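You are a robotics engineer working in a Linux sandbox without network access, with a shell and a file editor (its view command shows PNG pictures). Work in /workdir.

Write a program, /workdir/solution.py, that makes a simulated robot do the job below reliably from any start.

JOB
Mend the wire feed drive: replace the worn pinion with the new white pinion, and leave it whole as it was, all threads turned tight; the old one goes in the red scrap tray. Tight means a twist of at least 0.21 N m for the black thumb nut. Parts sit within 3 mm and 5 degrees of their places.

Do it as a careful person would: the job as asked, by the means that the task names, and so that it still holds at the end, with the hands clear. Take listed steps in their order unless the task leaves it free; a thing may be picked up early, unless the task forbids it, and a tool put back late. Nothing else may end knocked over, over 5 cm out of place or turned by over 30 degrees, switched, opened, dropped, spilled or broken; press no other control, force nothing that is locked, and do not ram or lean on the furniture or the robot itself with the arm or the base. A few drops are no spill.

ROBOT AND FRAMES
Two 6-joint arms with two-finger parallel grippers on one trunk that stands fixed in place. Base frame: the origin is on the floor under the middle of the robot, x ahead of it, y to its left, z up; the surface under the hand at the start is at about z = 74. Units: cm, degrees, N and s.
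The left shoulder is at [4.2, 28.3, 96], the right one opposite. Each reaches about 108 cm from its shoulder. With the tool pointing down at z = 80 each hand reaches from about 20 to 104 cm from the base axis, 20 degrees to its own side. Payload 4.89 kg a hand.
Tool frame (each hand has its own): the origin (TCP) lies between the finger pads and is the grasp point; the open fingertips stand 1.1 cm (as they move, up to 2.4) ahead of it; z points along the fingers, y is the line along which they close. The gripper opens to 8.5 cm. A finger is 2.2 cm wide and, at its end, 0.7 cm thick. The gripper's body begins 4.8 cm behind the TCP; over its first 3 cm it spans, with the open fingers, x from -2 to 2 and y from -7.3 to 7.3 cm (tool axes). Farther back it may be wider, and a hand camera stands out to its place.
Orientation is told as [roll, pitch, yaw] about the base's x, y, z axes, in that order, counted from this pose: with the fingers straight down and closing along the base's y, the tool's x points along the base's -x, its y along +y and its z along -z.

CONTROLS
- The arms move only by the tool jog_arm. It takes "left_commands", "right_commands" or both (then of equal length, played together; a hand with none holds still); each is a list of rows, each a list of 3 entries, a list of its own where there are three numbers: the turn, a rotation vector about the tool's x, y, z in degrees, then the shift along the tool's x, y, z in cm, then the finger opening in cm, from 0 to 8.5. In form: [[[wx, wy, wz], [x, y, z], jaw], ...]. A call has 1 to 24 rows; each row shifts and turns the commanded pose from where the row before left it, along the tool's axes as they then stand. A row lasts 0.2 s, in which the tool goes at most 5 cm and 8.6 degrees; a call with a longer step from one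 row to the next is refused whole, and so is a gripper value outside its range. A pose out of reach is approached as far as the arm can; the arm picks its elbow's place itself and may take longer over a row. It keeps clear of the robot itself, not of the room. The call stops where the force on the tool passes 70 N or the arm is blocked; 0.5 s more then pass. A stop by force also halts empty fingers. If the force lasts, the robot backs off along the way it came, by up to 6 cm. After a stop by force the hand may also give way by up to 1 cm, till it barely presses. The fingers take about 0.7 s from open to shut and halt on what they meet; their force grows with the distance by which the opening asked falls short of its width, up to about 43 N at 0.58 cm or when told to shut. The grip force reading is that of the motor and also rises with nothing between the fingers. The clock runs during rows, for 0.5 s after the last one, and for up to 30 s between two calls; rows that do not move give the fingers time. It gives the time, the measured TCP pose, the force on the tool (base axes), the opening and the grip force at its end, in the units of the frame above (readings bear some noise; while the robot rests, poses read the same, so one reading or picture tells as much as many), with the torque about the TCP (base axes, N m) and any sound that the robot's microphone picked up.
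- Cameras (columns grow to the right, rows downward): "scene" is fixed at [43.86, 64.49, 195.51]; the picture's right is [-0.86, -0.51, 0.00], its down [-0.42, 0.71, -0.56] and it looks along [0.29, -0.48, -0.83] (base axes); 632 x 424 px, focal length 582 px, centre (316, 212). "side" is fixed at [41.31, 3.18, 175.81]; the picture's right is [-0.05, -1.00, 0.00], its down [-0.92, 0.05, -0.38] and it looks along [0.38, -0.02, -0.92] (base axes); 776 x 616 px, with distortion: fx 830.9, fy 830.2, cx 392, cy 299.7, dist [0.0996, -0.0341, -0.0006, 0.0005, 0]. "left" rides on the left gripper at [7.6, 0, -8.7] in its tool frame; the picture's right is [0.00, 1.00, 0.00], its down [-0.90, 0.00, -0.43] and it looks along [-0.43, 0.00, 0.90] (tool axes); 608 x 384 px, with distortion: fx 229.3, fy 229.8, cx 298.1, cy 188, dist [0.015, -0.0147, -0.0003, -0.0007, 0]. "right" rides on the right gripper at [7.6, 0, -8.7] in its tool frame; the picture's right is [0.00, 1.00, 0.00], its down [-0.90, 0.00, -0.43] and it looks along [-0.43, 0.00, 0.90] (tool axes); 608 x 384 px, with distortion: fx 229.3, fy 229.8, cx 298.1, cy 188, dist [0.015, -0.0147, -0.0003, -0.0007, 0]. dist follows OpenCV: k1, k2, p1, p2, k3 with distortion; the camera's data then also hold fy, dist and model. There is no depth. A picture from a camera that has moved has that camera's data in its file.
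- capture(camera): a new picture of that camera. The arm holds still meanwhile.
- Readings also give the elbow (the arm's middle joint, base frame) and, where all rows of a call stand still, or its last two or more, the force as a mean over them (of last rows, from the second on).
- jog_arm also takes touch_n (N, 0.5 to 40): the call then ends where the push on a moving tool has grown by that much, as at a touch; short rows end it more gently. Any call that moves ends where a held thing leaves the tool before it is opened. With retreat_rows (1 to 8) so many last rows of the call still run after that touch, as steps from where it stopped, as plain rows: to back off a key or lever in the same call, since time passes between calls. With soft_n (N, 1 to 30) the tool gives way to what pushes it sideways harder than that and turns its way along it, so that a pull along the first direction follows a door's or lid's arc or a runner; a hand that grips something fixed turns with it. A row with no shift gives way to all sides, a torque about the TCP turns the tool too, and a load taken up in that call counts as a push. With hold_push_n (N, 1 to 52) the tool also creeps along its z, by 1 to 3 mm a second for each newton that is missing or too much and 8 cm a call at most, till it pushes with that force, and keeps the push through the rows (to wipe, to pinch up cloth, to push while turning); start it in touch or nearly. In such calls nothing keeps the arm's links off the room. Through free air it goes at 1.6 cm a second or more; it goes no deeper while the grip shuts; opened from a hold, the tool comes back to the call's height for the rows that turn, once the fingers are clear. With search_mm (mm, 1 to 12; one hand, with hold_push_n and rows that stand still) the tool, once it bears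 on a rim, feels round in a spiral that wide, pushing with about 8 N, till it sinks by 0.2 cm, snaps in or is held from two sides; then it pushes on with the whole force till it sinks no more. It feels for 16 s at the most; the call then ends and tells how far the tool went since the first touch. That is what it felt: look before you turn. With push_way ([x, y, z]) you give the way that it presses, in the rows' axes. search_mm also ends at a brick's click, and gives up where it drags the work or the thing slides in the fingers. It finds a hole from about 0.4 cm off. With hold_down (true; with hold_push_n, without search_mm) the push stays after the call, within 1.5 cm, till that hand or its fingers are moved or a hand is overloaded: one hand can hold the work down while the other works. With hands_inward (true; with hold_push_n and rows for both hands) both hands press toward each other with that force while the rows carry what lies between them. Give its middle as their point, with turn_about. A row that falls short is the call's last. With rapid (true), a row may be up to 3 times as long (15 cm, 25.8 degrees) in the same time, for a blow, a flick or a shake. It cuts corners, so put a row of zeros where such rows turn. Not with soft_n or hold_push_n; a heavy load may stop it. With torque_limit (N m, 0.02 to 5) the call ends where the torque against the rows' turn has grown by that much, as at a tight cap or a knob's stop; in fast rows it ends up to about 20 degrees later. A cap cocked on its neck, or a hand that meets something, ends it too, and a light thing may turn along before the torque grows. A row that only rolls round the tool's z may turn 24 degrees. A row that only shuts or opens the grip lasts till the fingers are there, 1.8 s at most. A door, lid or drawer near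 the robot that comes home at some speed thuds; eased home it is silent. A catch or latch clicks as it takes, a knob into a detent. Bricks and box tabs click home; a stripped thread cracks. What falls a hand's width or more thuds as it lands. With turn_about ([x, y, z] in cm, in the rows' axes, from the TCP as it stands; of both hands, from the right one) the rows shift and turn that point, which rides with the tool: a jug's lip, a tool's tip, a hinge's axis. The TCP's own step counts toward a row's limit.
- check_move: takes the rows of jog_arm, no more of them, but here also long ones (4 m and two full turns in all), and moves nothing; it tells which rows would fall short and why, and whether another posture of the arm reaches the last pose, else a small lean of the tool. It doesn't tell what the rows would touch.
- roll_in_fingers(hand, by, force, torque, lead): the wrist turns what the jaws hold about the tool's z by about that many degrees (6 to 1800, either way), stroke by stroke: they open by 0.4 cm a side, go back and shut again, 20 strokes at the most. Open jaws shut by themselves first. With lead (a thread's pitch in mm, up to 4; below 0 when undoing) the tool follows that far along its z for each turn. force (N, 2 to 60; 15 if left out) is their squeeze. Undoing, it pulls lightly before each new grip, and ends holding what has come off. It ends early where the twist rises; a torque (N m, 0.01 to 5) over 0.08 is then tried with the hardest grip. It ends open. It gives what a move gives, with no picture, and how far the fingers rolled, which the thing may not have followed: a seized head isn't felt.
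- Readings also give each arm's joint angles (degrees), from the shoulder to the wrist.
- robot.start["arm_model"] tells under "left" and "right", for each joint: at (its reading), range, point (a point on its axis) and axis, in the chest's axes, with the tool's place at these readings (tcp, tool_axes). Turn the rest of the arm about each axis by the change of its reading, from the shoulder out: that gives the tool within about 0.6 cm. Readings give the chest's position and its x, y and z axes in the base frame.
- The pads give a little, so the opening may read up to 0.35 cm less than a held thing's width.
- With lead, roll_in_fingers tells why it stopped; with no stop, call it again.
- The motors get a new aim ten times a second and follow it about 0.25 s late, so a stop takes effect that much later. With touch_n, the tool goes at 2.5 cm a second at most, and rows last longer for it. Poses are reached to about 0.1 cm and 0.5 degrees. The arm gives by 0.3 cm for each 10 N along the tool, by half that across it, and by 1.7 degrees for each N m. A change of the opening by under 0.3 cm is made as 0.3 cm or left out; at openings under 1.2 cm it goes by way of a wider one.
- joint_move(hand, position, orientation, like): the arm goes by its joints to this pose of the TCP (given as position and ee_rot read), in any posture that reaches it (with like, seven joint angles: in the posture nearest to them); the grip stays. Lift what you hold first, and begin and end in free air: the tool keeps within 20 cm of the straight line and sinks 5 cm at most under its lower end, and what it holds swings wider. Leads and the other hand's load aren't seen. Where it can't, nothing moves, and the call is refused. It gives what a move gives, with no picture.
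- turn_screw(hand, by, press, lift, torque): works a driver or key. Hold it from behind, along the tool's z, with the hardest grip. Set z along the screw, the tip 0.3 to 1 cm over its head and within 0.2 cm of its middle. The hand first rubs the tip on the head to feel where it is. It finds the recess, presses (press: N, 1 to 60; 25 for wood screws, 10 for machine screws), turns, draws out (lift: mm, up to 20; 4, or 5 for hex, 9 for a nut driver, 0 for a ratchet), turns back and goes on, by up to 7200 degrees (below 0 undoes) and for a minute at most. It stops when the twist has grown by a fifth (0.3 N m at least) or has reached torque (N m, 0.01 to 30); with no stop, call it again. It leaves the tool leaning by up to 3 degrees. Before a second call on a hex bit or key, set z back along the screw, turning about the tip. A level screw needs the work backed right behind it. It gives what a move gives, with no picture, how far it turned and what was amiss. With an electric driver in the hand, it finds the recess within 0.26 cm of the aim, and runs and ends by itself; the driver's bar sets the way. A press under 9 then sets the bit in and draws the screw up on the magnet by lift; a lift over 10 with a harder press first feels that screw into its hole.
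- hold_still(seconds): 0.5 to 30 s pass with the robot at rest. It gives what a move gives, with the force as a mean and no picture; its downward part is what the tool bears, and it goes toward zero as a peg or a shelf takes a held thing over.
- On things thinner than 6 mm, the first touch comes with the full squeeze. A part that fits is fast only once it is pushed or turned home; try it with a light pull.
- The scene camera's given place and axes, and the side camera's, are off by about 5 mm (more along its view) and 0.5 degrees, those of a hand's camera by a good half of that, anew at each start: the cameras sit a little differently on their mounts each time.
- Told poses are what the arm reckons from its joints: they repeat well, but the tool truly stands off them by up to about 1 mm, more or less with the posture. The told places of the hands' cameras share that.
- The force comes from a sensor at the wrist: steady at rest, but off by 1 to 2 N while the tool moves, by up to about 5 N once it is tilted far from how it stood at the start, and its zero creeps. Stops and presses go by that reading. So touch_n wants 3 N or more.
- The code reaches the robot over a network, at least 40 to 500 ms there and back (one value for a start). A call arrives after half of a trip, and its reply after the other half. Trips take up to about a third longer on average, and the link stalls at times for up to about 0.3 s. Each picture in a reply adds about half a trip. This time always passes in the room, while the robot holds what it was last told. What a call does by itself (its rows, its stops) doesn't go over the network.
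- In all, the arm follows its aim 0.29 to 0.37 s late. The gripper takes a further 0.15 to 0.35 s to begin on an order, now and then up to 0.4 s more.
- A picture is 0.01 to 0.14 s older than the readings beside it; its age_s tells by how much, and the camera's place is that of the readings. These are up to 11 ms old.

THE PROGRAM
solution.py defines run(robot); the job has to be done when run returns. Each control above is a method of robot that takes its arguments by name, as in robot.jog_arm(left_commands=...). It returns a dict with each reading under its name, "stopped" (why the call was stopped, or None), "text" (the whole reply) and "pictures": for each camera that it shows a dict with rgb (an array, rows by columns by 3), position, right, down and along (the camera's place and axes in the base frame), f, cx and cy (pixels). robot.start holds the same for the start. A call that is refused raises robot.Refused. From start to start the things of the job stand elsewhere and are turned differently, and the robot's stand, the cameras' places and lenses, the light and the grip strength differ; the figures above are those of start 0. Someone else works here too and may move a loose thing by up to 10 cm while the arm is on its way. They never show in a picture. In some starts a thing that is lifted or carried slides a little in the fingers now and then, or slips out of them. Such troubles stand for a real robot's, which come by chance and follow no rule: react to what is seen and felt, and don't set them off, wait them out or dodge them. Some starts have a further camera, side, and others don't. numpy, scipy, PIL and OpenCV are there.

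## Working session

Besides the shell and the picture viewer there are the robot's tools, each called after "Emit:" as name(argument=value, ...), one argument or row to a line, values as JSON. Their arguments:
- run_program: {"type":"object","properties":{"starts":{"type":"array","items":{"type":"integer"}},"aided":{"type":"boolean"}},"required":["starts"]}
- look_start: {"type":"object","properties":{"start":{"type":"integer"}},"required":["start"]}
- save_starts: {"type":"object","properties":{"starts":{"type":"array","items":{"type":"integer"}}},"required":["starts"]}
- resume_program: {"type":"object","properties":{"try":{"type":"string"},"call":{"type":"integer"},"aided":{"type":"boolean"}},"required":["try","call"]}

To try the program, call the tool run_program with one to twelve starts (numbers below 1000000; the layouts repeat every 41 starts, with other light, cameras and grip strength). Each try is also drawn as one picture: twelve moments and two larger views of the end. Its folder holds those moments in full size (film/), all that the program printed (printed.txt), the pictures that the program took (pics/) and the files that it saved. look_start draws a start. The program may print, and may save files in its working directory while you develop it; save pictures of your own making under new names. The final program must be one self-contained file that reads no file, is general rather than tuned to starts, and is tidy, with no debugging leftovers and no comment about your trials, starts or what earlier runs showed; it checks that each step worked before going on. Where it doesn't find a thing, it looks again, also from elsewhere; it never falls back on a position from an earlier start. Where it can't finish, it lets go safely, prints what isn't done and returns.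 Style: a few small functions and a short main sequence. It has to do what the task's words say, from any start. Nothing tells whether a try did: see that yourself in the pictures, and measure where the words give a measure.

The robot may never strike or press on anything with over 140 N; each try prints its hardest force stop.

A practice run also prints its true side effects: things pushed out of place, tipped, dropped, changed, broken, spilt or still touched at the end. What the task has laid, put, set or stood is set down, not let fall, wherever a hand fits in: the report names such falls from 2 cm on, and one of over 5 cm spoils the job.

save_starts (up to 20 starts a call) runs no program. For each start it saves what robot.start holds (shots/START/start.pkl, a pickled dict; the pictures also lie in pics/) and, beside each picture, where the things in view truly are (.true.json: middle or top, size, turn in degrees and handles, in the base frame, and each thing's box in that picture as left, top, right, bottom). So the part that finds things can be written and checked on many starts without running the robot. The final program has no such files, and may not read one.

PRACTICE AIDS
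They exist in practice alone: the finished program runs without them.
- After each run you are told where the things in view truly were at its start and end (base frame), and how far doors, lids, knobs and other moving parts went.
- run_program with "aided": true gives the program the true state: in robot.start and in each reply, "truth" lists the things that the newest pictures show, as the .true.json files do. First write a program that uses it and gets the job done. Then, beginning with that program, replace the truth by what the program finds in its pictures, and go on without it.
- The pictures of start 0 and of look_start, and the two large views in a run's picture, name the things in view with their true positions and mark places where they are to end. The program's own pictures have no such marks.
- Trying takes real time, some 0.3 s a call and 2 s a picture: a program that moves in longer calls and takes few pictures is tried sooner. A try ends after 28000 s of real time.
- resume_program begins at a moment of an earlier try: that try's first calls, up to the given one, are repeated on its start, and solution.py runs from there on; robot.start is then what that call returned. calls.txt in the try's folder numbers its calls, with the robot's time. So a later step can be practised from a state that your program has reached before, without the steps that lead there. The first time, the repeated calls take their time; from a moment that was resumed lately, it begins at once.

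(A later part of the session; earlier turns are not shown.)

Emit:
run_program(
  starts=[261,262,263,264,265,266,267,268],
  aided=true,
)

```text
start 261: the program ran to its end; ended at 2398 s after 1330 calls; force stops 0; side effects: none; picture: runs/041_start261/film.png
truly, at the start (base frame, cm): white pinion middle [78.5, -4.5, 74.9], turned -49.0 degrees; brass wire guide middle [74.9, 10.0, 83.1], turned -90.0 degrees; red bearing bar middle [72.0, 10.0, 84.9], turned -90.0 degrees; steel feed roller middle [72.0, 13.2, 83.1], turned -90.0 degrees; steel feed roller middle [72.0, 6.8, 83.1], turned -90.0 degrees; black thumb nut middle [72.0, 13.2, 86.2], turned -90.0 degrees; black thumb nut middle [72.0, 6.8, 86.2], turned -90.0 degrees; worn pinion middle [72.0, 10.0, 82.0], turned -90.0 degrees; scrap top [75.0, -22.0, 74.4], turned -90.0 degrees; red scrap tray middle [75.0, -22.0, 75.5], turned -90.0 degrees
truly, at the end (base frame, cm): white pinion middle [72.0, 10.0, 82.0], turned -43.0 degrees; brass wire guide middle [74.9, 10.0, 83.1], turned -90.0 degrees; red bearing bar middle [72.1, 10.0, 84.9], turned -90.0 degrees; steel feed roller middle [72.0, 13.2, 83.1], turned 152.0 degrees; steel feed roller middle [72.0, 6.8, 83.1], turned -90.0 degrees; black thumb nut middle [72.0, 13.2, 86.2], turned 12.0 degrees; black thumb nut middle [72.0, 6.8, 86.2], turned 24.0 degrees; worn pinion middle [75.0, -22.1, 75.3], turned -90.0 degrees; scrap top [75.0, -22.0, 74.4], turned -90.0 degrees; red scrap tray middle [75.0, -22.0, 75.5], turned -90.0 degrees
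the right thumb nut slipped from the fingers
the left feed roller slipped from the fingers
the wire guide slipped from the fingers
the wire guide slipped from the fingers
the fingers missed the left feed roller
the left hand did not find the left feed roller

start 262: the program ran to its end; ended at 1534 s after 633 calls; force stops 0; side effects: none; picture: runs/041_start262/film.png
truly, at the start (base frame, cm): white pinion middle [71.8, 9.2, 74.9], turned -124.0 degrees; brass wire guide middle [84.9, 5.0, 83.1], turned -90.0 degrees; red bearing bar middle [82.0, 5.0, 84.9], turned -90.0 degrees; steel feed roller middle [82.0, 8.2, 83.1], turned -90.0 degrees; steel feed roller middle [82.0, 1.8, 83.1], turned -90.0 degrees; black thumb nut middle [82.0, 8.2, 86.2], turned -90.0 degrees; black thumb nut middle [82.0, 1.8, 86.2], turned -90.0 degrees; worn pinion middle [82.0, 5.0, 82.0], turned -90.0 degrees; scrap top [85.0, -27.0, 74.4], turned -90.0 degrees; red scrap tray middle [85.0, -27.0, 75.5], turned -90.0 degrees
truly, at the end (base frame, cm): white pinion middle [82.0, 5.0, 82.0], turned -41.0 degrees; brass wire guide middle [84.9, 5.0, 83.1], turned -90.0 degrees; red bearing bar middle [82.0, 5.0, 84.9], turned 90.0 degrees; steel feed roller middle [82.0, 8.2, 83.1], turned -90.0 degrees; steel feed roller middle [82.0, 1.8, 83.1], turned 125.0 degrees; black thumb nut middle [82.0, 8.2, 86.2], turned 45.0 degrees; black thumb nut middle [82.0, 1.8, 86.2], turned -63.0 degrees; worn pinion middle [84.7, -27.1, 75.3], turned -86.0 degrees; scrap top [85.0, -27.0, 74.4], turned -90.0 degrees; red scrap tray middle [85.0, -27.0, 75.5], turned -90.0 degrees
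the bearing bar slipped from the fingers
the right feed roller slipped from the fingers
the worn pinion slipped from the fingers
the cap slipped from the fingers
the right feed roller slipped from the fingers
the bearing bar slipped from the fingers

start 263: the program ran to its end; ended at 1236 s after 562 calls; force stops 0; side effects: none; picture: runs/041_start263/film.png
truly, at the start (base frame, cm): white pinion middle [62.1, 35.7, 74.9], turned -162.0 degrees; brass wire guide middle [69.9, 10.0, 83.1], turned -90.0 degrees; red bearing bar middle [67.0, 10.0, 84.9], turned -90.0 degrees; steel feed roller middle [67.0, 13.2, 83.1], turned -90.0 degrees; steel feed roller middle [67.0, 6.8, 83.1], turned -90.0 degrees; black thumb nut middle [67.0, 13.2, 86.2], turned -90.0 degrees; black thumb nut middle [67.0, 6.8, 86.2], turned -90.0 degrees; worn pinion middle [67.0, 10.0, 82.0], turned -90.0 degrees; scrap top [70.0, -22.0, 74.4], turned -90.0 degrees; red scrap tray middle [70.0, -22.0, 75.5], turned -90.0 degrees
truly, at the end (base frame, cm): white pinion middle [67.0, 10.0, 82.0], turned 6.0 degrees; brass wire guide middle [69.9, 10.0, 83.1], turned -90.0 degrees; red bearing bar middle [67.0, 9.9, 84.9], turned -90.0 degrees; steel feed roller middle [67.0, 13.2, 83.1], turned -91.0 degrees; steel feed roller middle [67.0, 6.7, 83.1], turned 0.0 degrees; black thumb nut middle [67.0, 13.2, 86.2], turned -144.0 degrees; black thumb nut middle [67.0, 6.8, 86.2], turned 122.0 degrees; worn pinion middle [69.7, -22.1, 75.3], turned -90.0 degrees; scrap top [70.0, -22.0, 74.4], turned -90.0 degrees; red scrap tray middle [70.0, -22.0, 75.5], turned -90.0 degrees
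the left thumb nut slipped from the fingers
the right feed roller slipped from the fingers
the cap slipped from the fingers
the white pinion slipped from the fingers
the fingers missed the cap
the right thumb nut slipped from the fingers

start 264: the program ran to its end; ended at 1844 s after 731 calls; force stops 0; side effects: none; picture: runs/041_start264/film.png
truly, at the start (base frame, cm): white pinion middle [89.6, 36.4, 74.9], turned 41.0 degrees; brass wire guide middle [84.9, 10.0, 83.1], turned -90.0 degrees; red bearing bar middle [82.0, 10.0, 84.9], turned -90.0 degrees; steel feed roller middle [82.0, 13.2, 83.1], turned -90.0 degrees; steel feed roller middle [82.0, 6.8, 83.1], turned -90.0 degrees; black thumb nut middle [82.0, 13.2, 86.2], turned -90.0 degrees; black thumb nut middle [82.0, 6.8, 86.2], turned -90.0 degrees; worn pinion middle [82.0, 10.0, 82.0], turned -90.0 degrees; scrap top [85.0, -22.0, 74.4], turned -90.0 degrees
truly, at the end (base frame, cm): white pinion middle [82.0, 10.0, 82.0], turned 151.0 degrees; brass wire guide middle [84.9, 10.0, 83.1], turned -90.0 degrees; red bearing bar middle [82.0, 10.0, 84.9], turned -90.0 degrees; steel feed roller middle [82.0, 13.1, 83.1], turned 28.0 degrees; steel feed roller middle [82.0, 6.8, 83.1], turned -90.0 degrees; black thumb nut middle [82.0, 13.2, 86.2], turned 8.0 degrees; black thumb nut middle [82.0, 6.8, 86.2], turned 21.0 degrees; worn pinion middle [84.6, -22.1, 75.3], turned 46.0 degrees; scrap top [85.0, -22.0, 74.4], turned -90.0 degrees
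the right thumb nut slipped from the fingers
the left feed roller slipped from the fingers
the worn pinion slipped from the fingers
the fingers missed the white pinion
the white pinion slipped from the fingers
the white pinion slipped from the fingers

start 265: the program ran to its end; ended at 1494 s after 647 calls; force stops 0; side effects: none; picture: runs/041_start265/film.png
truly, at the start (base frame, cm): white pinion middle [86.6, 31.8, 74.9], turned -11.0 degrees; brass wire guide middle [79.8, 15.0, 83.1], turned -90.0 degrees; red bearing bar middle [77.0, 15.0, 84.9], turned -90.0 degrees; steel feed roller middle [77.0, 18.2, 83.1], turned -90.0 degrees; steel feed roller middle [77.0, 11.8, 83.1], turned -90.0 degrees; black thumb nut middle [77.0, 18.2, 86.2], turned -90.0 degrees; black thumb nut middle [77.0, 11.8, 86.2], turned -90.0 degrees; worn pinion middle [77.0, 15.0, 82.0], turned -90.0 degrees; scrap top [80.0, -17.0, 74.4], turned -90.0 degrees
truly, at the end (base frame, cm): white pinion middle [77.0, 15.0, 82.0], turned -18.0 degrees; brass wire guide middle [79.9, 15.0, 83.1], turned -90.0 degrees; red bearing bar middle [77.0, 14.9, 84.9], turned 90.0 degrees; steel feed roller middle [77.0, 18.2, 83.1], turned -91.0 degrees; steel feed roller middle [77.0, 11.8, 83.1], turned -90.0 degrees; black thumb nut middle [77.0, 18.2, 86.2], turned -170.0 degrees; black thumb nut middle [77.0, 11.8, 86.2], turned -34.0 degrees; worn pinion middle [79.8, -17.0, 75.3], turned -89.0 degrees; scrap top [80.0, -17.0, 74.4], turned -90.0 degrees
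the right thumb nut slipped from the fingers
the left thumb nut slipped from the fingers
the wire guide slipped from the fingers
the bearing bar slipped from the fingers
the bearing bar slipped from the fingers
the bearing bar slipped from the fingers

start 266: the program ran to its end; ended at 1618 s after 680 calls; force stops 0; side effects: none; picture: runs/041_start266/film.png
truly, at the start (base frame, cm): white pinion middle [67.8, 32.8, 74.9], turned 103.0 degrees; brass wire guide middle [74.9, 5.0, 83.1], turned -90.0 degrees; red bearing bar middle [72.0, 5.0, 84.9], turned -90.0 degrees; steel feed roller middle [72.0, 8.2, 83.1], turned -90.0 degrees; steel feed roller middle [72.0, 1.8, 83.1], turned -90.0 degrees; black thumb nut middle [72.0, 8.2, 86.2], turned -90.0 degrees; black thumb nut middle [72.0, 1.8, 86.2], turned -90.0 degrees; worn pinion middle [72.0, 5.0, 82.0], turned -90.0 degrees; scrap top [75.0, -27.0, 74.4], turned -90.0 degrees; red scrap tray middle [75.0, -27.0, 75.5], turned -90.0 degrees
truly, at the end (base frame, cm): white pinion middle [72.0, 5.0, 82.0], turned 99.0 degrees; brass wire guide middle [74.9, 5.0, 83.1], turned -90.0 degrees; red bearing bar middle [72.1, 5.0, 84.9], turned -90.0 degrees; steel feed roller middle [72.0, 8.2, 83.1], turned -27.0 degrees; steel feed roller middle [72.0, 1.8, 83.1], turned 3.0 degrees; black thumb nut middle [72.0, 8.2, 86.2], turned 105.0 degrees; black thumb nut middle [72.0, 1.8, 86.2], turned 113.0 degrees; worn pinion middle [74.6, -27.2, 75.3], turned -90.0 degrees; scrap top [75.0, -27.0, 74.4], turned -90.0 degrees; red scrap tray middle [75.0, -27.0, 75.5], turned -90.0 degrees
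the left feed roller slipped from the fingers
the wire guide slipped from the fingers
the worn pinion slipped from the fingers
the white pinion slipped from the fingers
the white pinion slipped from the fingers
the wire guide does not come off

start 267: the program ran to its end; ended at 1530 s after 683 calls; force stops 0; side effects: none; picture: runs/041_start267/film.png
truly, at the start (base frame, cm): white pinion middle [69.0, 28.6, 74.9], turned -62.0 degrees; brass wire guide middle [69.8, 15.0, 83.1], turned -90.0 degrees; red bearing bar middle [67.0, 15.0, 84.9], turned -90.0 degrees; steel feed roller middle [67.0, 18.2, 83.1], turned -90.0 degrees; steel feed roller middle [67.0, 11.8, 83.1], turned -90.0 degrees; black thumb nut middle [67.0, 18.2, 86.2], turned -90.0 degrees; black thumb nut middle [67.0, 11.8, 86.2], turned -90.0 degrees; worn pinion middle [67.0, 15.0, 82.0], turned -90.0 degrees; scrap top [70.0, -17.0, 74.4], turned -90.0 degrees
truly, at the end (base frame, cm): white pinion middle [67.0, 15.0, 82.0], turned 126.0 degrees; brass wire guide middle [69.8, 15.0, 83.1], turned -90.0 degrees; red bearing bar middle [66.9, 15.0, 84.9], turned -90.0 degrees; steel feed roller middle [67.0, 18.2, 83.1], turned 28.0 degrees; steel feed roller middle [67.0, 11.8, 83.1], turned -29.0 degrees; black thumb nut middle [67.0, 18.2, 86.2], turned -178.0 degrees; black thumb nut middle [67.0, 11.8, 86.2], turned 21.0 degrees; worn pinion middle [69.7, -17.1, 75.3], turned -20.0 degrees; scrap top [70.0, -17.0, 74.4], turned -90.0 degrees
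the right thumb nut slipped from the fingers
the left thumb nut slipped from the fingers
the right feed roller slipped from the fingers
the left feed roller slipped from the fingers
the worn pinion slipped from the fingers
the worn pinion slipped from the fingers

start 268: the program ran to its end; ended at 1562 s after 609 calls; force stops 0; side effects: none; picture: runs/041_start268/film.png
truly, at the start (base frame, cm): white pinion middle [66.6, 27.9, 74.9], turned 136.0 degrees; brass wire guide middle [69.9, 10.0, 83.1], turned -90.0 degrees; red bearing bar middle [67.0, 10.0, 84.9], turned -90.0 degrees; steel feed roller middle [67.0, 13.2, 83.1], turned -90.0 degrees; steel feed roller middle [67.0, 6.8, 83.1], turned -90.0 degrees; black thumb nut middle [67.0, 13.2, 86.2], turned -90.0 degrees; black thumb nut middle [67.0, 6.8, 86.2], turned -90.0 degrees; worn pinion middle [67.0, 10.0, 82.0], turned -90.0 degrees; scrap top [70.0, -22.0, 74.4], turned -90.0 degrees; red scrap tray middle [70.0, -22.0, 75.5], turned -90.0 degrees
truly, at the end (base frame, cm): white pinion middle [67.0, 10.0, 82.0], turned 151.0 degrees; brass wire guide middle [69.8, 10.0, 83.1], turned -90.0 degrees; red bearing bar middle [67.0, 10.0, 84.9], turned -90.0 degrees; steel feed roller middle [67.0, 13.2, 83.1], turned -90.0 degrees; steel feed roller middle [67.0, 6.7, 83.1], turned -90.0 degrees; black thumb nut middle [67.0, 13.2, 86.2], turned 14.0 degrees; black thumb nut middle [67.0, 6.8, 86.2], turned 15.0 degrees; worn pinion middle [70.0, -22.0, 75.3], turned -90.0 degrees; scrap top [70.0, -22.0, 74.4], turned -90.0 degrees; red scrap tray middle [70.0, -22.0, 75.5], turned -90.0 degrees
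the cap slipped from the fingers
the white pinion slipped from the fingers
the fingers missed the cap
the cap slipped from the fingers
the worn pinion slipped from the fingers
```

```bash
cd /workdir; for r in runs/041_start26*; do echo $r $(grep -c "TROUBLE" $r/log.txt) troubles; grep -h "twist \[" $r/log.txt | sed 's/.*\]//' | tr '\n' ' '; grep -h " cap \[" $r/log.txt | grep -v "found\|guess\|INJECT\|slide\|turn" | cut -c1-80; done; echo; grep -v "^ *[0-9.]* *\. [lr]" runs/041_start261/log.txt | grep -v "guess\|view\|stroke" | cut -c1-150 | sed -n 20,140p
```

```text
runs/041_start261 9 troubles
 0.39 grip 42.0  0.42 grip 42.0  691.6 cap ['', '', 'snap'] -0.03458022275657413
runs/041_start262 7 troubles
 0.44 grip 43.5  0.44 grip 43.8  673.2 cap ['', '', 'snap'] -0.0212507592943183
runs/041_start263 6 troubles
 0.42 grip 40.8  0.41 grip 40.9  658.8 TROUBLE the fingers missed the cap [ -9.14  -3.27   2.75   0.2  -15.    2
 691.6 cap ['', 'snap', ''] -0.010110005386778198
runs/041_start264 8 troubles
 0.39 grip 45.5  0.4 grip 45.8  905.5 cap ['', '', 'snap'] -0.031061671319250195
runs/041_start265 9 troubles
 0.39 grip 37.8  0.43 grip 38.0  654.8 cap ['', '', 'snap'] 0.010839734327220185
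runs/041_start266 12 troubles
 0.43 grip 40.6  0.38 grip 40.6  662.6 cap ['', 'snap', ''] -0.00706814355486074
runs/041_start267 13 troubles
 0.39 grip 40.2  0.45 grip 40.4  655.2 TROUBLE the fingers missed the cap [-16.17   9.9    2.58  -0.1    0.1   9
 688.3 cap ['', '', 'snap'] 0.07952058912727011
runs/041_start268 5 troubles
 0.4 grip 47.6  0.42 grip 47.5  830.5 TROUBLE the fingers missed the cap [-18.25  19.4    2.54  -0.1   -0.3   8
 897.6 cap ['', '', 'snap'] 0.04744275989067148

 335.3 found left thumb nut [-19.83   4.01  -0.     0.     0.    -0.11] tilt 0
 335.3 == take_off ['bearing bar']
 364.0 set down bearing bar height 0.01
 367.4 == take_off ['bearing bar']
 375.8 found bearing bar [-27.95   4.06  -0.01   0.     0.    -0.02] tilt 0
 375.8 == take_off ['right feed roller']
 412.0 set down right feed roller height 0.0
 415.2 == take_off ['right feed roller']
 423.6 found right feed roller [-13.91   9.89   0.01   0.     0.    -0.11] tilt 0
 423.6 == take_off ['left feed roller']
 446.4 INJECT left feed roller [-16.    -4.22   4.52]
 446.4 TROUBLE the left feed roller slipped from the fingers [-16.    -4.21   8.37   0.    -0.1   90.19]
 454.4 == take_off ['left feed roller']
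 461.9 forgotten right thumb nut
 461.9 also right thumb nut [-9.65  5.9   0.    0.    0.   -0.11]
 471.7 found left feed roller [ -12.53    4.34    2.42 -180.     52.    117.39] tilt 128
 471.7 == take_off ['wire guide']
 494.3 INJECT wire guide [-18.02  -3.8    4.43]
 494.3 TROUBLE the wire guide slipped from the fingers [-17.98  -3.81   7.41   0.2   -0.1   -0.21]
 503.3 == take_off ['wire guide']
 518.5 found wire guide [-12.29  -2.74   0.     0.     0.    -0.62] tilt 0
 518.5 == take_off ['cap']
 548.2 set down cap height -0.04
 551.5 == take_off ['cap']
 559.8 found cap [-21.95  -6.1    0.     0.     0.    -0.11] tilt 0
 559.8 == take_off ['worn pinion']
 588.5 set down worn pinion height -0.12
 591.7 == take_off ['worn pinion']
 599.9 found worn pinion [-13.89 -14.04   0.     0.     0.    -0.11] tilt 0
 599.9 == put_on ['white pinion']
 607.8 found white pinion [  6.49 -14.48   0.     0.     0.     7.59] tilt 0
 631.8 insert white pinion (np.float64(0.0), np.float64(0.0)) height 2.28 
 635.4 insert white pinion (np.float64(0.17), np.float64(0.0)) height 2.6 
 641.0 insert white pinion (np.float64(0.08500000000000002), np.float64(0.14722431864335458)) height 0.0 
 644.7 == put_on ['white pinion']
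 651.1 found white pinion [-0.05 -0.02  7.14  0.    0.   14.82] tilt 0
 651.1 == put_on ['cap']
 670.2 found cap [-21.93  -6.05  -0.     0.     0.    -0.11] tilt 0
 689.5 insert cap (np.float64(0.0), np.float64(0.0)) height 0.16 
 691.6 cap ['', '', 'snap'] -0.03458022275657413
 695.0 == put_on ['cap']
 701.4 found cap [-0.02  0.    9.05  0.    0.    0.  ] tilt 0
 701.4 == put_on ['wire guide']
 707.3 found wire guide [-12.28  -2.76   0.     0.     0.    -0.27] tilt 0
 719.5 INJECT wire guide [-4.46 -1.31  9.62]
 719.5 TROUBLE the wire guide slipped from the fingers [-4.45 -1.32 12.64  0.2  -0.2  -0.21]
 725.6 == put_on ['wire guide']
 730.7 found wire guide [-7.21 -2.04 -0.    0.    0.    6.24] tilt 0
 760.1 insert wire guide (np.float64(0.0), np.float64(0.0)) height 0.03 
 763.5 == put_on ['wire guide']
 768.5 found wire guide [ 3.44 -0.05  8.03  0.    0.    0.53] tilt 0
 768.5 == put_on ['left feed roller']
 774.8 found left feed roller [ -12.55    4.32    2.42 -180.     52.    119.56] tilt 128
 783.5 turn up left feed roller 85 [ 59.81  13.81  79.45   0.     0.   119.67] 3.52 [ 0.  0.  0. -0. 60. 90.]
 815.9 TROUBLE the fingers missed the left feed roller [-12.1    3.7    6.35  -0.3    0.6  119.49]
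 820.5 == put_on ['left feed roller']
 828.8 found left feed roller [-12.48   4.39   2.43 180.    52.   117.46] tilt 128
 839.5 turn up left feed roller 87 [ 59.47  13.45  77.05  -0.   -30.    27.58] 3.74 [ 0.  0.  0. -0. 60. 90.]
 885.4 set down left feed roller height 0.08
 888.7 == put_on ['left feed roller']
 917.2 unreachable [ 78. -20.  84.   0.   0.   0.] left hand would fall short: row 1 (row 1: joint 3 at its end (1 is at the shoulder); short by 4.1 c
1193.8 TROUBLE the left hand did not find the left feed roller [  8.83 -14.98  17.53  -0.     0.1   -0.01]
1207.0 == hand_over ['left feed roller']
1285.7 found left feed roller [-22.4   16.08   1.96   0.19  90.     0.  ] tilt 90
1293.3 turn up left feed roller 25 [50.9  26.04 77.02  0.   30.   -0.08] 3.92 [  0.   0.   0.   0. -30. -90.]
1326.5 INJECT left feed roller [-26.05  18.02   5.65]
1326.5 TROUBLE the left feed roller slipped from the fingers [-26.05  18.25   7.18   0.2  -29.1  -89.41]
1334.0 == put_on ['left feed roller']
1336.5 unreachable [46.01 32.98 84.    0.    0.    0.  ] left hand would fall short: row 1, 2 (row 1: the arm would meet the other arm; short by 12.6 
1339.9 unreachable [49.4  37.64 84.    0.    0.    0.  ] left hand would fall short: row 1 (row 1: the arm would meet the other arm; short by 26.0 cm 
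1347.8 found left feed roller [-27.75  31.1   -0.     0.     0.    -0.11] tilt 0
1347.8 unreachable [44.28 41.06 77.88  0.    0.   90.  ] left hand would fall short: row 1, 2 (row 1: the arm would meet the other arm; short by 15.0 
1347.8 unreachable [ 44.28  41.06  77.88   0.     0.   120.  ] left hand would fall short: row 1, 2, 3 (row 1: the arm would meet the other arm; short
1347.8 unreachable [44.28 41.06 77.88  0.    0.   60.  ] left hand would fall short: row 1, 2 (row 1: the arm would meet the other arm; short by 15.0 
1347.8 unreachable [44.28 41.06 77.88  0.    0.   30.  ] left hand would fall short: row 1, 2 (row 1: the arm would meet the other arm; short by 15.0 
1347.8 unreachable [44.28 41.06 77.88  0.    0.   -0.  ] left hand would fall short: row 1, 2 (row 1: the arm would meet the other arm; short by 15.0 
1347.8 unreachable [ 44.28  41.06  77.88   0.     0.   -30.  ] left hand would fall short: row 1, 2 (row 1: the arm would meet the other arm; short by
1347.8 unreachable [ 44.28  41.06  77.88   0.     0.   -60.  ] left hand would fall short: row 1, 2 (row 1: the arm would meet the other arm; short by
1347.8 unreachable [ 44.28  41.06  77.88   0.     0.   -90.  ] left hand would fall short: row 1, 2 (row 1: the arm would meet the other arm; short by
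1347.8 unreachable [  44.28   41.06   77.88    0.      0.   -120.  ] left hand would fall short: row 1, 2 (row 1: the arm would meet the other arm; sh
1358.2 unreachable [44.28 41.06 76.58  0.    0.   30.  ] left hand would fall short: row 1, 2 (row 1: the arm would meet the other arm; short by 15.6 
1358.2 unreachable [ 44.28  41.06  76.58   0.     0.   -30.  ] left hand would fall short: row 1, 2 (row 1: the arm would meet the other arm; short by
1358.2 unreachable [44.28 41.06 76.58  0.    0.    0.  ] left hand would fall short: row 1, 2 (row 1: the arm would meet the other arm; short by 15.6 
1358.2 unreachable [ 44.28  41.06  76.58   0.     0.   -60.  ] left hand would fall short: row 1, 2 (row 1: the arm would meet the other arm; short by
1358.2 unreachable [44.28 41.06 76.58  0.    0.   60.  ] left hand would fall short: row 1, 2 (row 1: the arm would meet the other arm; short by 15.6 
1358.2 unreachable [ 44.28  41.06  76.58   0.     0.   120.  ] left hand would fall short: row 1, 2, 3 (row 1: the arm would meet the other arm; short
1358.2 unreachable [  44.28   41.06   76.58    0.      0.   -120.  ] left hand would fall short: row 1, 2 (row 1: the arm would meet the other arm; sh
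1358.2 unreachable [44.28 41.06 76.58  0.    0.   90.  ] left hand would fall short: row 1, 2 (row 1: the arm would meet the other arm; short by 15.6 
1358.2 unreachable [ 44.28  41.06  76.58   0.     0.   -90.  ] left hand would fall short: row 1, 2 (row 1: the arm would meet the other arm; short by
1358.2 unreachable [ 44.04  40.92  76.78   0.   -15.    30.  ] left hand would fall short: row 1, 2 (row 1: the arm would meet the other arm; short by
1358.2 unreachable [44.52 41.2  76.78 -0.   15.   30.  ] left hand would fall short: row 1, 2 (row 1: the arm would meet the other arm; short by 15.5 
1358.2 unreachable [ 44.04  41.2   76.78  -0.   -15.   -30.  ] left hand would fall short: row 1, 2 (row 1: the arm would meet the other arm; short by
1358.2 unreachable [ 44.52  40.92  76.78   0.    15.   -30.  ] left hand would fall short: row 1, 2 (row 1: the arm would meet the other arm; short by
1358.2 unreachable [ 44.    41.06  76.78   0.   -15.     0.  ] left hand would fall short: row 1, 2 (row 1: the arm would meet the other arm; short by
1358.2 unreachable [44.56 41.06 76.78  0.   15.    0.  ] left hand would fall short: row 1, 2 (row 1: the arm would meet the other arm; short by 15.5 
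1358.2 unreachable [ 44.14  41.3   76.78  -0.   -15.   -60.  ] left hand would fall short: row 1, 2 (row 1: the arm would meet the other arm; short by
1358.2 unreachable [ 44.42  40.81  76.78   0.    15.   -60.  ] left hand would fall short: row 1, 2 (row 1: the arm would meet the other arm; short by
1358.2 unreachable [ 44.14  40.81  76.78   0.   -15.    60.  ] left hand would fall short: row 1, 2 (row 1: the arm would meet the other arm; short by
1358.2 unreachable [44.42 41.3  76.78 -0.   15.   60.  ] left hand would fall short: row 1, 2 (row 1: the arm would meet the other arm; short by 15.5 
1358.2 unreachable [ 44.42  40.81  76.78   0.   -15.   120.  ] left hand would fall short: row 1, 2, 3 (row 1: the arm would meet the other arm; short
1358.2 unreachable [ 44.14  41.3   76.78   0.    15.   120.  ] left hand would fall short: row 1, 2, 3 (row 1: the arm would meet the other arm; short
1358.2 unreachable [  44.42   41.3    76.78    0.    -15.   -120.  ] left hand would fall short: row 1, 2, 3 (row 1: the arm would meet the other arm;
1358.2 unreachable [  44.14   40.81   76.78    0.     15.   -120.  ] left hand would fall short: row 1, 2, 3 (row 1: the arm would meet the other arm;
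1358.2 unreachable [ 44.28  40.78  76.78   0.   -15.    90.  ] left hand would fall short: row 1, 2 (row 1: the arm would meet the other arm; short by
1358.2 unreachable [44.28 41.34 76.78 -0.   15.   90.  ] left hand would fall short: row 1, 2 (row 1: the arm would meet the other arm; short by 15.5 
1358.2 unreachable [ 44.28  41.34  76.78   0.   -15.   -90.  ] left hand would fall short: row 1, 2 (row 1: the arm would meet the other arm; short by
1358.2 unreachable [ 44.28  40.78  76.78   0.    15.   -90.  ] left hand would fall short: row 1, 2 (row 1: the arm would meet the other arm; short by
1358.2 unreachable [ 43.81  40.79  76.81   0.   -30.    30.  ] left hand would fall short: row 1, 2 (row 1: the arm would meet the other arm; short by
1358.2 unreachable [44.75 41.33 76.81 -0.   30.   30.  ] left hand would fall short: row 1, 2 (row 1: the arm would meet the other arm; short by 15.4 
1358.2 unreachable [ 43.81  41.33  76.81   0.   -30.   -30.  ] left hand would fall short: row 1, 2 (row 1: the arm would meet the other arm; short by
1358.2 unreachable [ 44.75  40.79  76.81   0.    30.   -30.  ] left hand would fall short: row 1, 2 (row 1: the arm would meet the other arm; short by
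1358.2 unreachable [ 43.74  41.06  76.81   0.   -30.     0.  ] left hand would fall short: row 1, 2 (row 1: the arm would meet the other arm; short by
1358.2 unreachable [44.82 41.06 76.81  0.   30.    0.  ] left hand would fall short: row 1, 2 (row 1: the arm would meet the other arm; short by 15.5 
1358.2 unreachable [ 44.01  40.59  76.81   0.   -30.    60.  ] left hand would fall short: row 1, 2 (row 1: the arm would meet the other arm; short by
1358.2 unreachable [44.55 41.52 76.81  0.   30.   60.  ] left hand would fall short: row 1, 2 (row 1: the arm would meet the other arm; short by 15.4 
1358.2 unreachable [ 44.55  40.59  76.81   0.   -30.   120.  ] left hand would fall short: row 1, 2, 3 (row 1: the arm would meet the other arm; short
1358.2 unreachable [ 44.01  41.52  76.81   0.    30.   120.  ] left hand would fall short: row 1, 2, 3 (row 1: the arm would meet the other arm; short
1358.2 unreachable [ 44.01  41.52  76.81   0.   -30.   -60.  ] left hand would fall short: row 1, 2 (row 1: the arm would meet the other arm; short by
1358.2 unreachable [ 44.55  40.59  76.81   0.    30.   -60.  ] left hand would fall short: row 1, 2 (row 1: the arm would meet the other arm; short by
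1358.2 unreachable [  44.55   41.52   76.81    0.    -30.   -120.  ] left hand would fall short: row 1, 2, 3 (row 1: the arm would meet the other arm;
1358.2 unreachable [  44.01   40.59   76.81    0.     30.   -120.  ] left hand would fall short: row 1, 2, 3 (row 1: the arm would meet the other arm;
```

```bash
cd /workdir; t=$(grep "does not come off" runs/041_start266/log.txt | head -1 | awk '{print $1}'); awk -v t=$t '$1>=t-90 && $1<=t+70' runs/041_start266/log.txt | grep -v view | cut -c1-180
```

```text
 639.3       . l [49.94  5.89 84.04  0.1   0.1  -0.  ] w 8.53 F [0.0, 0.5, -0.1] T -0.01   
 641.5       . l [49.95 -3.96 84.03 -0.1  -0.1  -0.  ] w 8.53 F [0.4, 0.8, -0.2] T -0.02   
 641.5   guess cap score 47 found 0.69 n 19 colour 0.96 tilt 0 [-22.06  -3.92  -0.02   0.     0.    -0.13] of 4
 641.5   guess cap score 35 found 0.53 n 16 colour 0.96 tilt 180 [-22.07  -3.93   1.21 180.     0.   179.87] of 4
 641.5   guess cap score 13 found 0.37 n 3 colour 0.96 tilt 90 [-21.68  -3.69   0.89 149.23  90.     0.  ] of 4
 641.5   guess truth blue pinion cap [-22.03  -3.98   0.58] yaw -90.0 tilt 0
 641.5 found cap [-22.06  -3.92  -0.02   0.     0.    -0.13] tilt 0
 648.6       . l [50.01  1.05 78.58 -0.2  -0.1  90.2 ] w 3.0 F [0.0, 0.8, -0.1] T 0.0   
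 651.1       . l [49.93  1.02 76.56  0.3   0.1  90.2 ] w 3.0 F [0.2, 0.7, 0.9] T -0.01 {'touch_n': 8}  
 652.5       . l [49.94  1.01 76.57  0.3   0.1  90.2 ] w 1.89 F [0.4, 0.7, 0.8] T 0.0   
 657.7       . l [72.01  4.93 87.57  0.   -0.1  90.2 ] w 1.89 F [0.2, 0.6, -0.1] T -0.01   
 660.6       . l [72.    5.06 85.62 -0.   -0.1  89.7 ] w 1.89 F [0.0, 2.0, -1.1] T 0.01 {'touch_n': 8} stopped in row 10 (left hand): the force on the tool changed snap
 660.6 insert cap (np.float64(0.0), np.float64(0.0)) height 0.04 snap
 662.6       . l [72.    5.05 85.57 -0.   -0.1  89.7 ] w 1.89 F [-0.6, 1.1, 1.2] T -0.01 {'touch_n': 25} stopped in row 7 (left hand): the force on the tool changed  
 662.6 cap ['', 'snap', ''] -0.00706814355486074
 664.1       . l [72.    5.05 85.57 -0.   -0.1  89.7 ] w 2.97 F [0.7, 0.6, -0.1] T -0.01   
 665.5       . l [71.96  5.03 91.49 -0.1  -0.1  89.7 ] w 2.97 F [-0.2, 0.6, -0.8] T -0.02   
 665.5 == put_on ['cap']
 669.1       . l [71.99  9.98 91.5  -0.3  -0.1   0.1 ] w 8.48 F [0.1, 0.4, -0.8] T -0.01   
 671.3       . l [72.02  0.02 91.44  0.    0.    0.1 ] w 8.48 F [0.0, 1.0, -0.5] T 0.0   
 671.3   guess cap score 41 found 0.76 n 0 colour 0.92 tilt 0 [-0.04  0.02  9.07  0.    0.   -0.  ] of 1
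 671.3   guess truth blue pinion cap [-0.02 -0.03  9.58] yaw -91.0 tilt 0
 671.3 found cap [-0.04  0.02  9.07  0.    0.   -0.  ] tilt 0
 671.3 == put_on ['wire guide']
 674.0       . l [65.84  7.56 91.61 -0.1   0.    0.1 ] w 8.48 F [0.3, 0.4, 0.2] T 0.01   
 676.1       . l [65.79 -2.48 91.43  0.    0.    0.1 ] w 8.48 F [0.4, 0.9, -0.3] T 0.01   
 676.1   guess wire guide score 44 found 0.60 n 18 colour 0.83 tilt 132 [ -6.2   -2.5    2.39 180.   -48.   160.92] of 13
 676.1   guess wire guide score 30 found 0.55 n 14 colour 0.86 tilt 122 [  -6.26   -2.54    2.31 -175.83  -57.6   155.87] of 13
 676.1   guess wire guide score 5 found 0.35 n 5 colour 0.76 tilt 0 [ -7.64  -2.04  -0.02   0.     0.   159.41] of 13
 676.1   guess truth brass wire guide [-6.73 -2.41  1.18] yaw -109.0 tilt 133
 676.1 found wire guide [ -6.2   -2.5    2.39 180.   -48.   160.92] tilt 132
 682.8       . l [56.07  4.91 99.56 -0.1   0.    0.1 ] w 8.48 F [0.3, 0.6, -0.4] T 0.0   
 682.8 turn up wire guide 85 [ 64.5    2.97  76.81  -0.   -30.   -18.96] 1.8 [ 0.  0.  0. -0. 60. 90.]
 710.3       . l [ 58.24   5.22  88.45   0.2  -29.8  -19.2 ] w 2.89 F [0.9, -0.8, -0.2] T 0.06   
 716.0       . l [ 61.58   4.05  82.18   0.2  -29.8  -19.2 ] w 2.89 F [0.0, -0.4, 0.0] T 0.05 {'touch_n': 8}  
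 721.0       . l [ 64.59   3.12  76.72   0.2  -29.8  -19.2 ] w 2.89 F [0.1, -0.7, -0.5] T 0.07 {'touch_n': 8}  
 722.5       . l [ 64.58   3.13  76.72   0.3  -29.8  -19.2 ] w 1.81 F [0.1, -0.8, -0.1] T 0.09   
 727.2       . l [ 64.4    3.03  81.63  -0.1  -29.2  -19.  ] w 1.81 F [-3.4, -0.7, -2.8] T 0.04 {'touch_n': 10} stopped in row 20 (left hand): the force on the tool changed 
 727.2 TROUBLE the wire guide does not come off [ -7.63  -1.98   7.61  -0.1  -29.2  -19.13]
 729.1       . l [ 64.41   3.03  81.62  -0.2  -29.2  -19.  ] w 2.92 F [0.4, -0.7, -0.3] T 0.05   
 730.9       . l [ 64.41   3.03  91.6    0.2  -29.8  -19.2 ] w 2.92 F [1.0, -0.8, -1.0] T 0.05   
 730.9 == put_on ['wire guide']
 733.1       . l [62.7   7.6  91.56  0.    0.1  -0.1 ] w 8.53 F [0.4, 1.0, -0.1] T -0.01   
 735.3       . l [62.71 -2.45 91.46  0.    0.1  -0.2 ] w 8.53 F [0.6, 0.9, 0.2] T -0.02   
 735.3   guess wire guide score 27 found 0.51 n 13 colour 0.76 tilt 100 [ -11.98   -3.7     1.5  -100.2   -14.46 -136.47] of 17
 735.3   guess wire guide score 14 found 0.45 n 8 colour 0.64 tilt 76 [ -10.49   -5.35    1.09   76.11  -13.34 -133.53] of 17
 735.3   guess wire guide score 8 found 0.40 n 4 colour 0.78 tilt 100 [ -10.03   -3.5     2.38 -125.7   -72.98  169.76] of 17
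 735.3   guess truth brass wire guide [-10.93  -4.1    1.28] yaw 1.0 tilt 105
 744.6       . l [57.05  6.28 83.99  0.3  -0.3   0.3 ] w 8.53 F [0.1, 0.8, 0.1] T 0.0   
 746.7       . l [57.02 -3.75 84.09 -0.2   0.   -0.1 ] w 8.53 F [0.7, 1.4, -0.1] T -0.01   
 746.7   guess wire guide score 57 found 0.61 n 31 colour 0.69 tilt 103 [ -12.04   -3.61    1.7  -103.65  -15.58 -135.79] of 15
 746.7   guess wire guide score 3 found 0.33 n 3 colour 0.71 tilt 90 [ -11.8    -3.6     0.88  -90.     -0.   -139.43] of 15
 746.7   guess wire guide score 1 found 0.36 n 2 colour 0.55 tilt 120 [ -11.34   -2.77    3.41 -177.47  -59.89  177.99] of 15
 746.7   guess truth brass wire guide [-10.93  -4.1    1.28] yaw 1.0 tilt 105
 746.7 found wire guide [ -12.04   -3.61    1.7  -103.65  -15.58 -135.79] tilt 103
 755.6       . l [56.02  5.09 99.53  0.    0.    0.4 ] w 8.53 F [-0.2, 1.0, -0.2] T 0.0   
 755.6 turn up wire guide 82 [60.83  0.41 78.33  0.    0.   40.61] 2.47 [  0.   0.   0. -30.   0.  90.]
 781.8       . l [60.85  0.35 80.15  0.   -0.1  40.5 ] w 3.65 F [0.9, 0.7, -0.1] T 0.0   
 784.0       . l [60.82  0.38 78.36  0.   -0.2  40.5 ] w 3.65 F [0.7, 0.7, 0.2] T -0.01 {'touch_n': 8}  
 785.8       . l [60.81  0.38 78.36  0.1   0.3  40.5 ] w 2.4 F [0.2, 1.2, 0.0] T -0.02   
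 785.8 INJECT wire guide [-24.02  -3.94   5.96]
 785.8 TROUBLE the wire guide slipped from the fingers [-24.23  -3.96   8.89 -30.3    0.    89.87]
 790.2       . l [ 47.79   1.01  82.9  -30.3    0.    90.  ] w 4.48 F [1.7, -0.6, -0.4] T 0.06   
 792.1       . l [ 47.78   1.    91.47 -30.3    0.    90.  ] w 4.48 F [1.3, -0.9, -0.9] T 0.07   
 792.1 == put_on ['wire guide']
 796.6       . l [48.04  6.05 84.    0.    0.   -0.1 ] w 8.48 F [0.7, 1.4, 0.2] T 0.01   
```

```bash
cd /workdir; awk '$1>=1193 && $1<=1800' runs/041_start261/log.txt | grep -v "guess\|view" | awk '/unreachable/{n++; if(n>2) next} !/unreachable/{n=0} {print}' | cut -c1-230 | head -130
```

```text
1193.8       . l [80.95 -4.95 91.53 -0.    0.1   0.1 ] w 8.52 F [-0.2, -0.8, -0.6] T 0.08   
1193.8 TROUBLE the left hand did not find the left feed roller [  8.83 -14.98  17.53  -0.     0.1   -0.01]
1205.8       . l [80.96 -4.93 91.54  0.    0.    0.1 ] w 8.52 F [-0.4, -0.6, -0.3] T 0.08   
1207.0       . l [80.96 -4.93 91.54  0.    0.    0.1 ] w 8.52 F [-0.3, -0.6, -0.1] T 0.07   
1207.0 == hand_over ['left feed roller']
1212.1       . l [ 48.27  54.24 106.94   0.     0.    -0.4 ] w 8.52 F [0.3, -0.8, -0.3] T 0.03   
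1217.0       . r [56.06 10.05 99.45 -0.2   0.    0.  ] w 8.52 F [-0.2, -0.1, -0.7] T -0.02   
1220.2       . r [76.14 14.62 92.35  0.4   0.    0.  ] w 8.52 F [0.0, 0.1, -0.4] T -0.02   
1222.8       . r [78.93  5.32 91.58  0.   -0.2   0.  ] w 8.52 F [-0.6, 0.2, -0.9] T -0.03   
1235.0       . r [60.08  9.9  99.56  0.    0.2   0.  ] w 8.52 F [0.2, 0.1, -0.7] T -0.03   
1239.8       . r [72.09 -9.95 84.03 -0.2   0.    0.1 ] w 8.52 F [-0.6, -0.1, -0.1] T -0.01   
1242.4       . r [ 72.11 -19.98  83.98   0.1   -0.1    0.1 ] w 8.52 F [-0.5, 0.3, -0.4] T -0.03   
1249.3       . r [47.84 28.96 84.07  0.   -0.1   0.1 ] w 8.52 F [-0.6, -0.2, -0.3] T -0.02   
1252.0       . r [48.02 18.97 83.98  0.   -0.1   0.1 ] w 8.52 F [-0.4, 0.1, -1.1] T -0.03   
1260.2       . r [74.15 -7.07 99.4   0.   -0.1   0.1 ] w 8.52 F [-1.0, 0.4, -0.7] T -0.02   
1263.3       . r [74.04 13.76 99.37  0.2   0.    0.1 ] w 8.52 F [-0.2, -1.0, -0.6] T -0.01   
1267.4       . r [48.17 -5.99 99.6   0.2   0.    0.1 ] w 8.52 F [-0.1, 0.5, -0.4] T -0.02   
1273.1       . r [48.08 34.97 83.83 -0.2   0.1   0.1 ] w 8.52 F [-0.7, -0.1, 0.0] T -0.01   
1275.7       . r [47.94 24.94 84.    0.    0.1  -0.4 ] w 8.52 F [-0.5, -0.3, -0.6] T -0.01   
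1283.0       . r [46.56 31.12 83.98 -0.   -0.2   0.1 ] w 8.52 F [-0.7, 0.0, -0.5] T -0.01   
1285.7       . r [46.62 21.01 84.07 -0.    0.1   0.1 ] w 8.52 F [-0.4, 0.7, -0.8] T -0.02   
1285.7 found left feed roller [-22.4   16.08   1.96   0.19  90.     0.  ] tilt 90
1293.3       . r [56.16  9.97 99.47  0.    0.1   0.2 ] w 8.52 F [0.3, 0.3, -1.1] T -0.02   
1293.3 turn up left feed roller 25 [50.9  26.04 77.02  0.   30.   -0.08] 3.92 [  0.   0.   0.   0. -30. -90.]
1318.0       . r [53.16 25.31 91.74  0.2  28.6  -0.2 ] w 5.04 F [1.0, 0.7, -1.5] T 0.06   
1320.0       . r [53.04 26.05 80.74 -0.3  29.8  -0.2 ] w 5.04 F [0.6, -0.2, -2.2] T 0.01   
1324.0       . r [50.85 26.   76.95  0.2  30.2  -0.  ] w 5.01 F [1.6, 0.1, -1.7] T 0.04 {'touch_n': 8}  
1326.5       . r [50.86 25.99 76.96  0.2  30.2  -0.  ] w 3.96 F [1.5, -0.2, -1.9] T 0.02   
1326.5 INJECT left feed roller [-26.05  18.02   5.65]
1326.5 TROUBLE the left feed roller slipped from the fingers [-26.05  18.25   7.18   0.2  -29.1  -89.41]
1332.7       . r [ 45.99  28.17  81.17   0.1  -29.2  -89.3 ] w 6.12 F [-0.2, 0.6, -0.3] T 0.0   
1334.0       . r [ 45.95  27.98  83.66   0.3  -28.9  -89.3 ] w 6.12 F [-0.5, 1.0, -1.3] T 0.02   
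1334.0 == put_on ['left feed roller']
1335.2       . r [ 45.92  27.76  85.68   0.7  -28.6  -89.4 ] w 6.12 F [-0.3, 0.5, 0.2] T 0.0   
1336.5       . r [ 45.91  27.75  85.67   0.6  -28.6  -89.4 ] w 6.12 F [-0.1, 0.6, 0.0] T -0.01   
1336.5 unreachable [46.01 32.98 84.    0.    0.    0.  ] left hand would fall short: row 1, 2 (row 1: the arm would meet the other arm; short by 12.6 cm and 0.0 degrees; no clear posture reaches the last pos
1338.1       . l [ 48.12  52.19 105.49   0.1    0.1   -0.4 ] w 8.52 F [-0.2, 0.1, -1.1] T 0.06   
1339.9       . l [ 48.11  52.21 105.47   0.     0.1   -0.4 ] w 8.52 F [-0.5, 0.7, -0.8] T 0.05   
1339.9 unreachable [49.4  37.64 84.    0.    0.    0.  ] left hand would fall short: row 1 (row 1: the arm would meet the other arm; short by 26.0 cm and 0.0 degrees; no clear posture reaches the last pose f
1345.9       . l [ 48.11  52.21 105.47   0.     0.1   -0.4 ] w 8.52 F [-0.4, 0.3, -0.8] T 0.05   
1347.8       . l [ 48.11  52.21 105.47   0.     0.1   -0.4 ] w 8.52 F [-0.1, 0.2, -0.9] T 0.05   
1347.8 found left feed roller [-27.75  31.1   -0.     0.     0.    -0.11] tilt 0
1347.8 unreachable [44.28 41.06 77.88  0.    0.   90.  ] left hand would fall short: row 1, 2 (row 1: the arm would meet the other arm; short by 15.0 cm and 46.0 degrees; no clear posture reaches the last po
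1347.8 unreachable [ 44.28  41.06  77.88   0.     0.   120.  ] left hand would fall short: row 1, 2, 3 (row 1: the arm would meet the other arm; short by 10.0 cm and 40.0 degrees; no clear posture reaches the last
1358.2       . l [ 48.11  52.21 105.47   0.     0.1   -0.4 ] w 8.52 F [-0.2, -0.1, -0.9] T 0.05   
1358.2 unreachable [44.28 41.06 76.58  0.    0.   30.  ] left hand would fall short: row 1, 2 (row 1: the arm would meet the other arm; short by 15.6 cm and 15.0 degrees; no clear posture reaches the last po
1358.2 unreachable [ 44.28  41.06  76.58   0.     0.   -30.  ] left hand would fall short: row 1, 2 (row 1: the arm would meet the other arm; short by 15.6 cm and 15.0 degrees; no clear posture reaches the last po
1358.2 TROUBLE the left hand does not reach the left feed roller [-23.9   42.25  31.47   0.     0.1   -0.51]
1566.0       . l [ 48.11  52.21 105.47   0.     0.1   -0.4 ] w 8.52 F [-0.1, 0.6, -0.8] T 0.06   
1567.2       . l [ 48.11  52.21 105.47   0.     0.1   -0.4 ] w 8.52 F [-0.1, 0.4, -1.2] T 0.06   
1567.2 == hand_over ['left feed roller']
1569.0       . r [ 45.78  27.63  87.54   0.9  -28.3  -89.5 ] w 8.52 F [-0.5, 0.9, -0.9] T 0.02   
1569.0 unreachable [44.28 46.06 84.    0.    0.    0.  ] right hand would fall short: row 2 (row 2: joint 3 at its end (1 is at the shoulder); short by 5.6 cm and 27.0 degrees; no clear posture reaches the l
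1571.5       . r [ 45.67  27.37  89.53   1.   -28.1  -89.  ] w 8.52 F [-0.9, 0.8, -1.2] T 0.03   
1573.3       . r [ 45.59  27.27  90.41   1.1  -28.   -89.  ] w 8.52 F [-1.3, 0.4, -0.7] T 0.06   
1579.1       . r [60.07  9.86 99.44  0.3   0.1   0.  ] w 8.52 F [-0.2, -0.2, -0.8] T -0.02   
1583.9       . r [ 71.96 -10.03  84.08   0.    -0.1    0.  ] w 8.52 F [0.5, -0.4, 0.0] T -0.01   
1586.5       . r [ 72.02 -20.03  84.05  -0.1    0.2   -0.  ] w 8.52 F [-0.1, 0.1, -1.3] T -0.02   
1590.4       . r [74.07 -6.9  99.43 -0.1   0.    0.  ] w 8.52 F [-0.1, -0.7, -1.0] T -0.03   
1593.6       . r [73.99 14.02 99.42  0.1  -0.5  -0.  ] w 8.52 F [0.0, -0.7, 0.3] T -0.01   
1598.3       . r [ 77.98 -10.04  83.97   0.     0.     0.1 ] w 8.52 F [0.0, -0.4, 0.0] T -0.02   
1601.1       . r [ 78.03 -20.02  84.05   0.1    0.     0.1 ] w 8.52 F [-0.7, 0.4, -0.9] T -0.01   
1606.1       . r [48.13 -5.97 99.59  0.    0.2   0.1 ] w 8.52 F [0.3, -0.5, -0.5] T -0.02   
1611.2       . r [45.11 23.07 83.95  0.    0.3   0.1 ] w 8.52 F [-0.4, -0.3, -0.6] T -0.01   
1613.8       . r [44.99 12.93 84.03 -0.2  -0.2   0.1 ] w 8.52 F [-0.2, 0.4, -0.7] T -0.02   
1626.0       . r [44.98 17.04 83.99  0.4  -0.1  -0.4 ] w 8.52 F [-0.1, -0.4, -0.1] T -0.01   
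1628.6       . r [45.02  6.93 84.08  0.   -0.1   0.1 ] w 8.52 F [0.2, 0.2, -0.4] T -0.03   
1641.4       . r [48.01 26.02 99.4  -0.2   0.    0.1 ] w 8.52 F [0.1, -1.4, -1.6] T -0.02   
1646.6       . r [ 62.16 -26.05  99.48  -0.2    0.     0.1 ] w 8.52 F [-0.3, -0.4, -1.0] T -0.01   
1651.5       . r [61.99 25.85 99.56  0.3  -0.1   0.1 ] w 8.52 F [-0.5, 0.1, -0.3] T -0.03   
1654.3       . r [70.44 18.06 99.49  0.4  -0.1   0.1 ] w 8.52 F [-0.5, -0.6, -0.9] T -0.03   
1656.2       . r [70.09 19.33 98.09  0.6  -0.4   0.  ] w 8.52 F [0.0, -1.1, -0.1] T -0.02   
1658.7       . r [69.04 15.96 91.51 -0.2  -0.2   0.  ] w 8.52 F [0.8, -0.1, -0.1] T -0.02   
1670.2       . r [68.92 19.98 91.48  0.2   0.1   0.  ] w 8.52 F [-0.5, -0.7, -0.6] T -0.02   
1672.8       . r [69.06 10.03 91.53  0.2   0.1   0.  ] w 8.52 F [0.5, -0.3, -0.8] T -0.02   
1685.5       . r [72.96 18.59 91.47 -0.1  -0.3   0.  ] w 8.52 F [-0.1, -0.3, -0.3] T -0.02   
1687.9       . r [75.03 13.   91.46  0.1   0.3   0.  ] w 8.52 F [-0.5, 0.0, -0.3] T -0.02   
1702.1       . r [68.9  13.99 91.52 -0.2  -0.1   0.  ] w 8.52 F [-0.2, -0.6, -0.7] T -0.02   
1704.7       . r [69.07  3.99 91.49  0.   -0.1   0.  ] w 8.52 F [-0.4, 0.1, -0.8] T -0.02   
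1717.5       . r [74.72 16.73 91.43 -0.   -0.2   0.1 ] w 8.52 F [-0.5, -0.4, -0.3] T -0.01   
1720.2       . r [75.03  6.94 91.51  0.1   0.    0.  ] w 8.52 F [-0.4, 0.0, -0.4] T -0.02   
1736.3       . r [77.33 13.45 91.39  0.1  -0.1   0.1 ] w 8.52 F [-0.3, -0.4, -0.6] T -0.02   
1738.2       . r [77.57 13.3  91.43  0.2  -0.2   0.1 ] w 8.52 F [0.0, -0.5, -0.5] T -0.02   
1748.3       . r [69.01  8.06 91.54  0.2  -0.2   0.  ] w 8.52 F [0.2, 0.4, -0.2] T -0.02   
1751.0       . r [68.96 -1.99 91.46 -0.1   0.1   0.1 ] w 8.52 F [-0.2, 0.4, -1.0] T -0.02   
1762.3       . r [75.   10.99 91.49 -0.2   0.1   0.1 ] w 8.52 F [-0.4, -0.3, -0.8] T -0.01   
1764.9       . r [75.01  1.01 91.41  0.2  -0.2  -0.4 ] w 8.52 F [-0.5, -0.3, -0.9] T -0.01   
1779.0       . r [78.81 11.56 91.44  0.3  -0.1   0.  ] w 8.52 F [-0.5, -0.4, -0.4] T -0.02   
1781.3       . r [81.05  6.96 91.51  0.3   0.    0.  ] w 8.52 F [-0.5, -0.2, -0.6] T -0.02   
1792.8       . r [80.91  8.57 91.49  0.3  -0.1   0.  ] w 8.52 F [-1.0, -1.1, -0.2] T -0.01   
1795.3       . r [81.01  0.98 91.57 -0.2  -0.2   0.  ] w 8.52 F [0.2, 0.3, -0.8] T -0.03   
```

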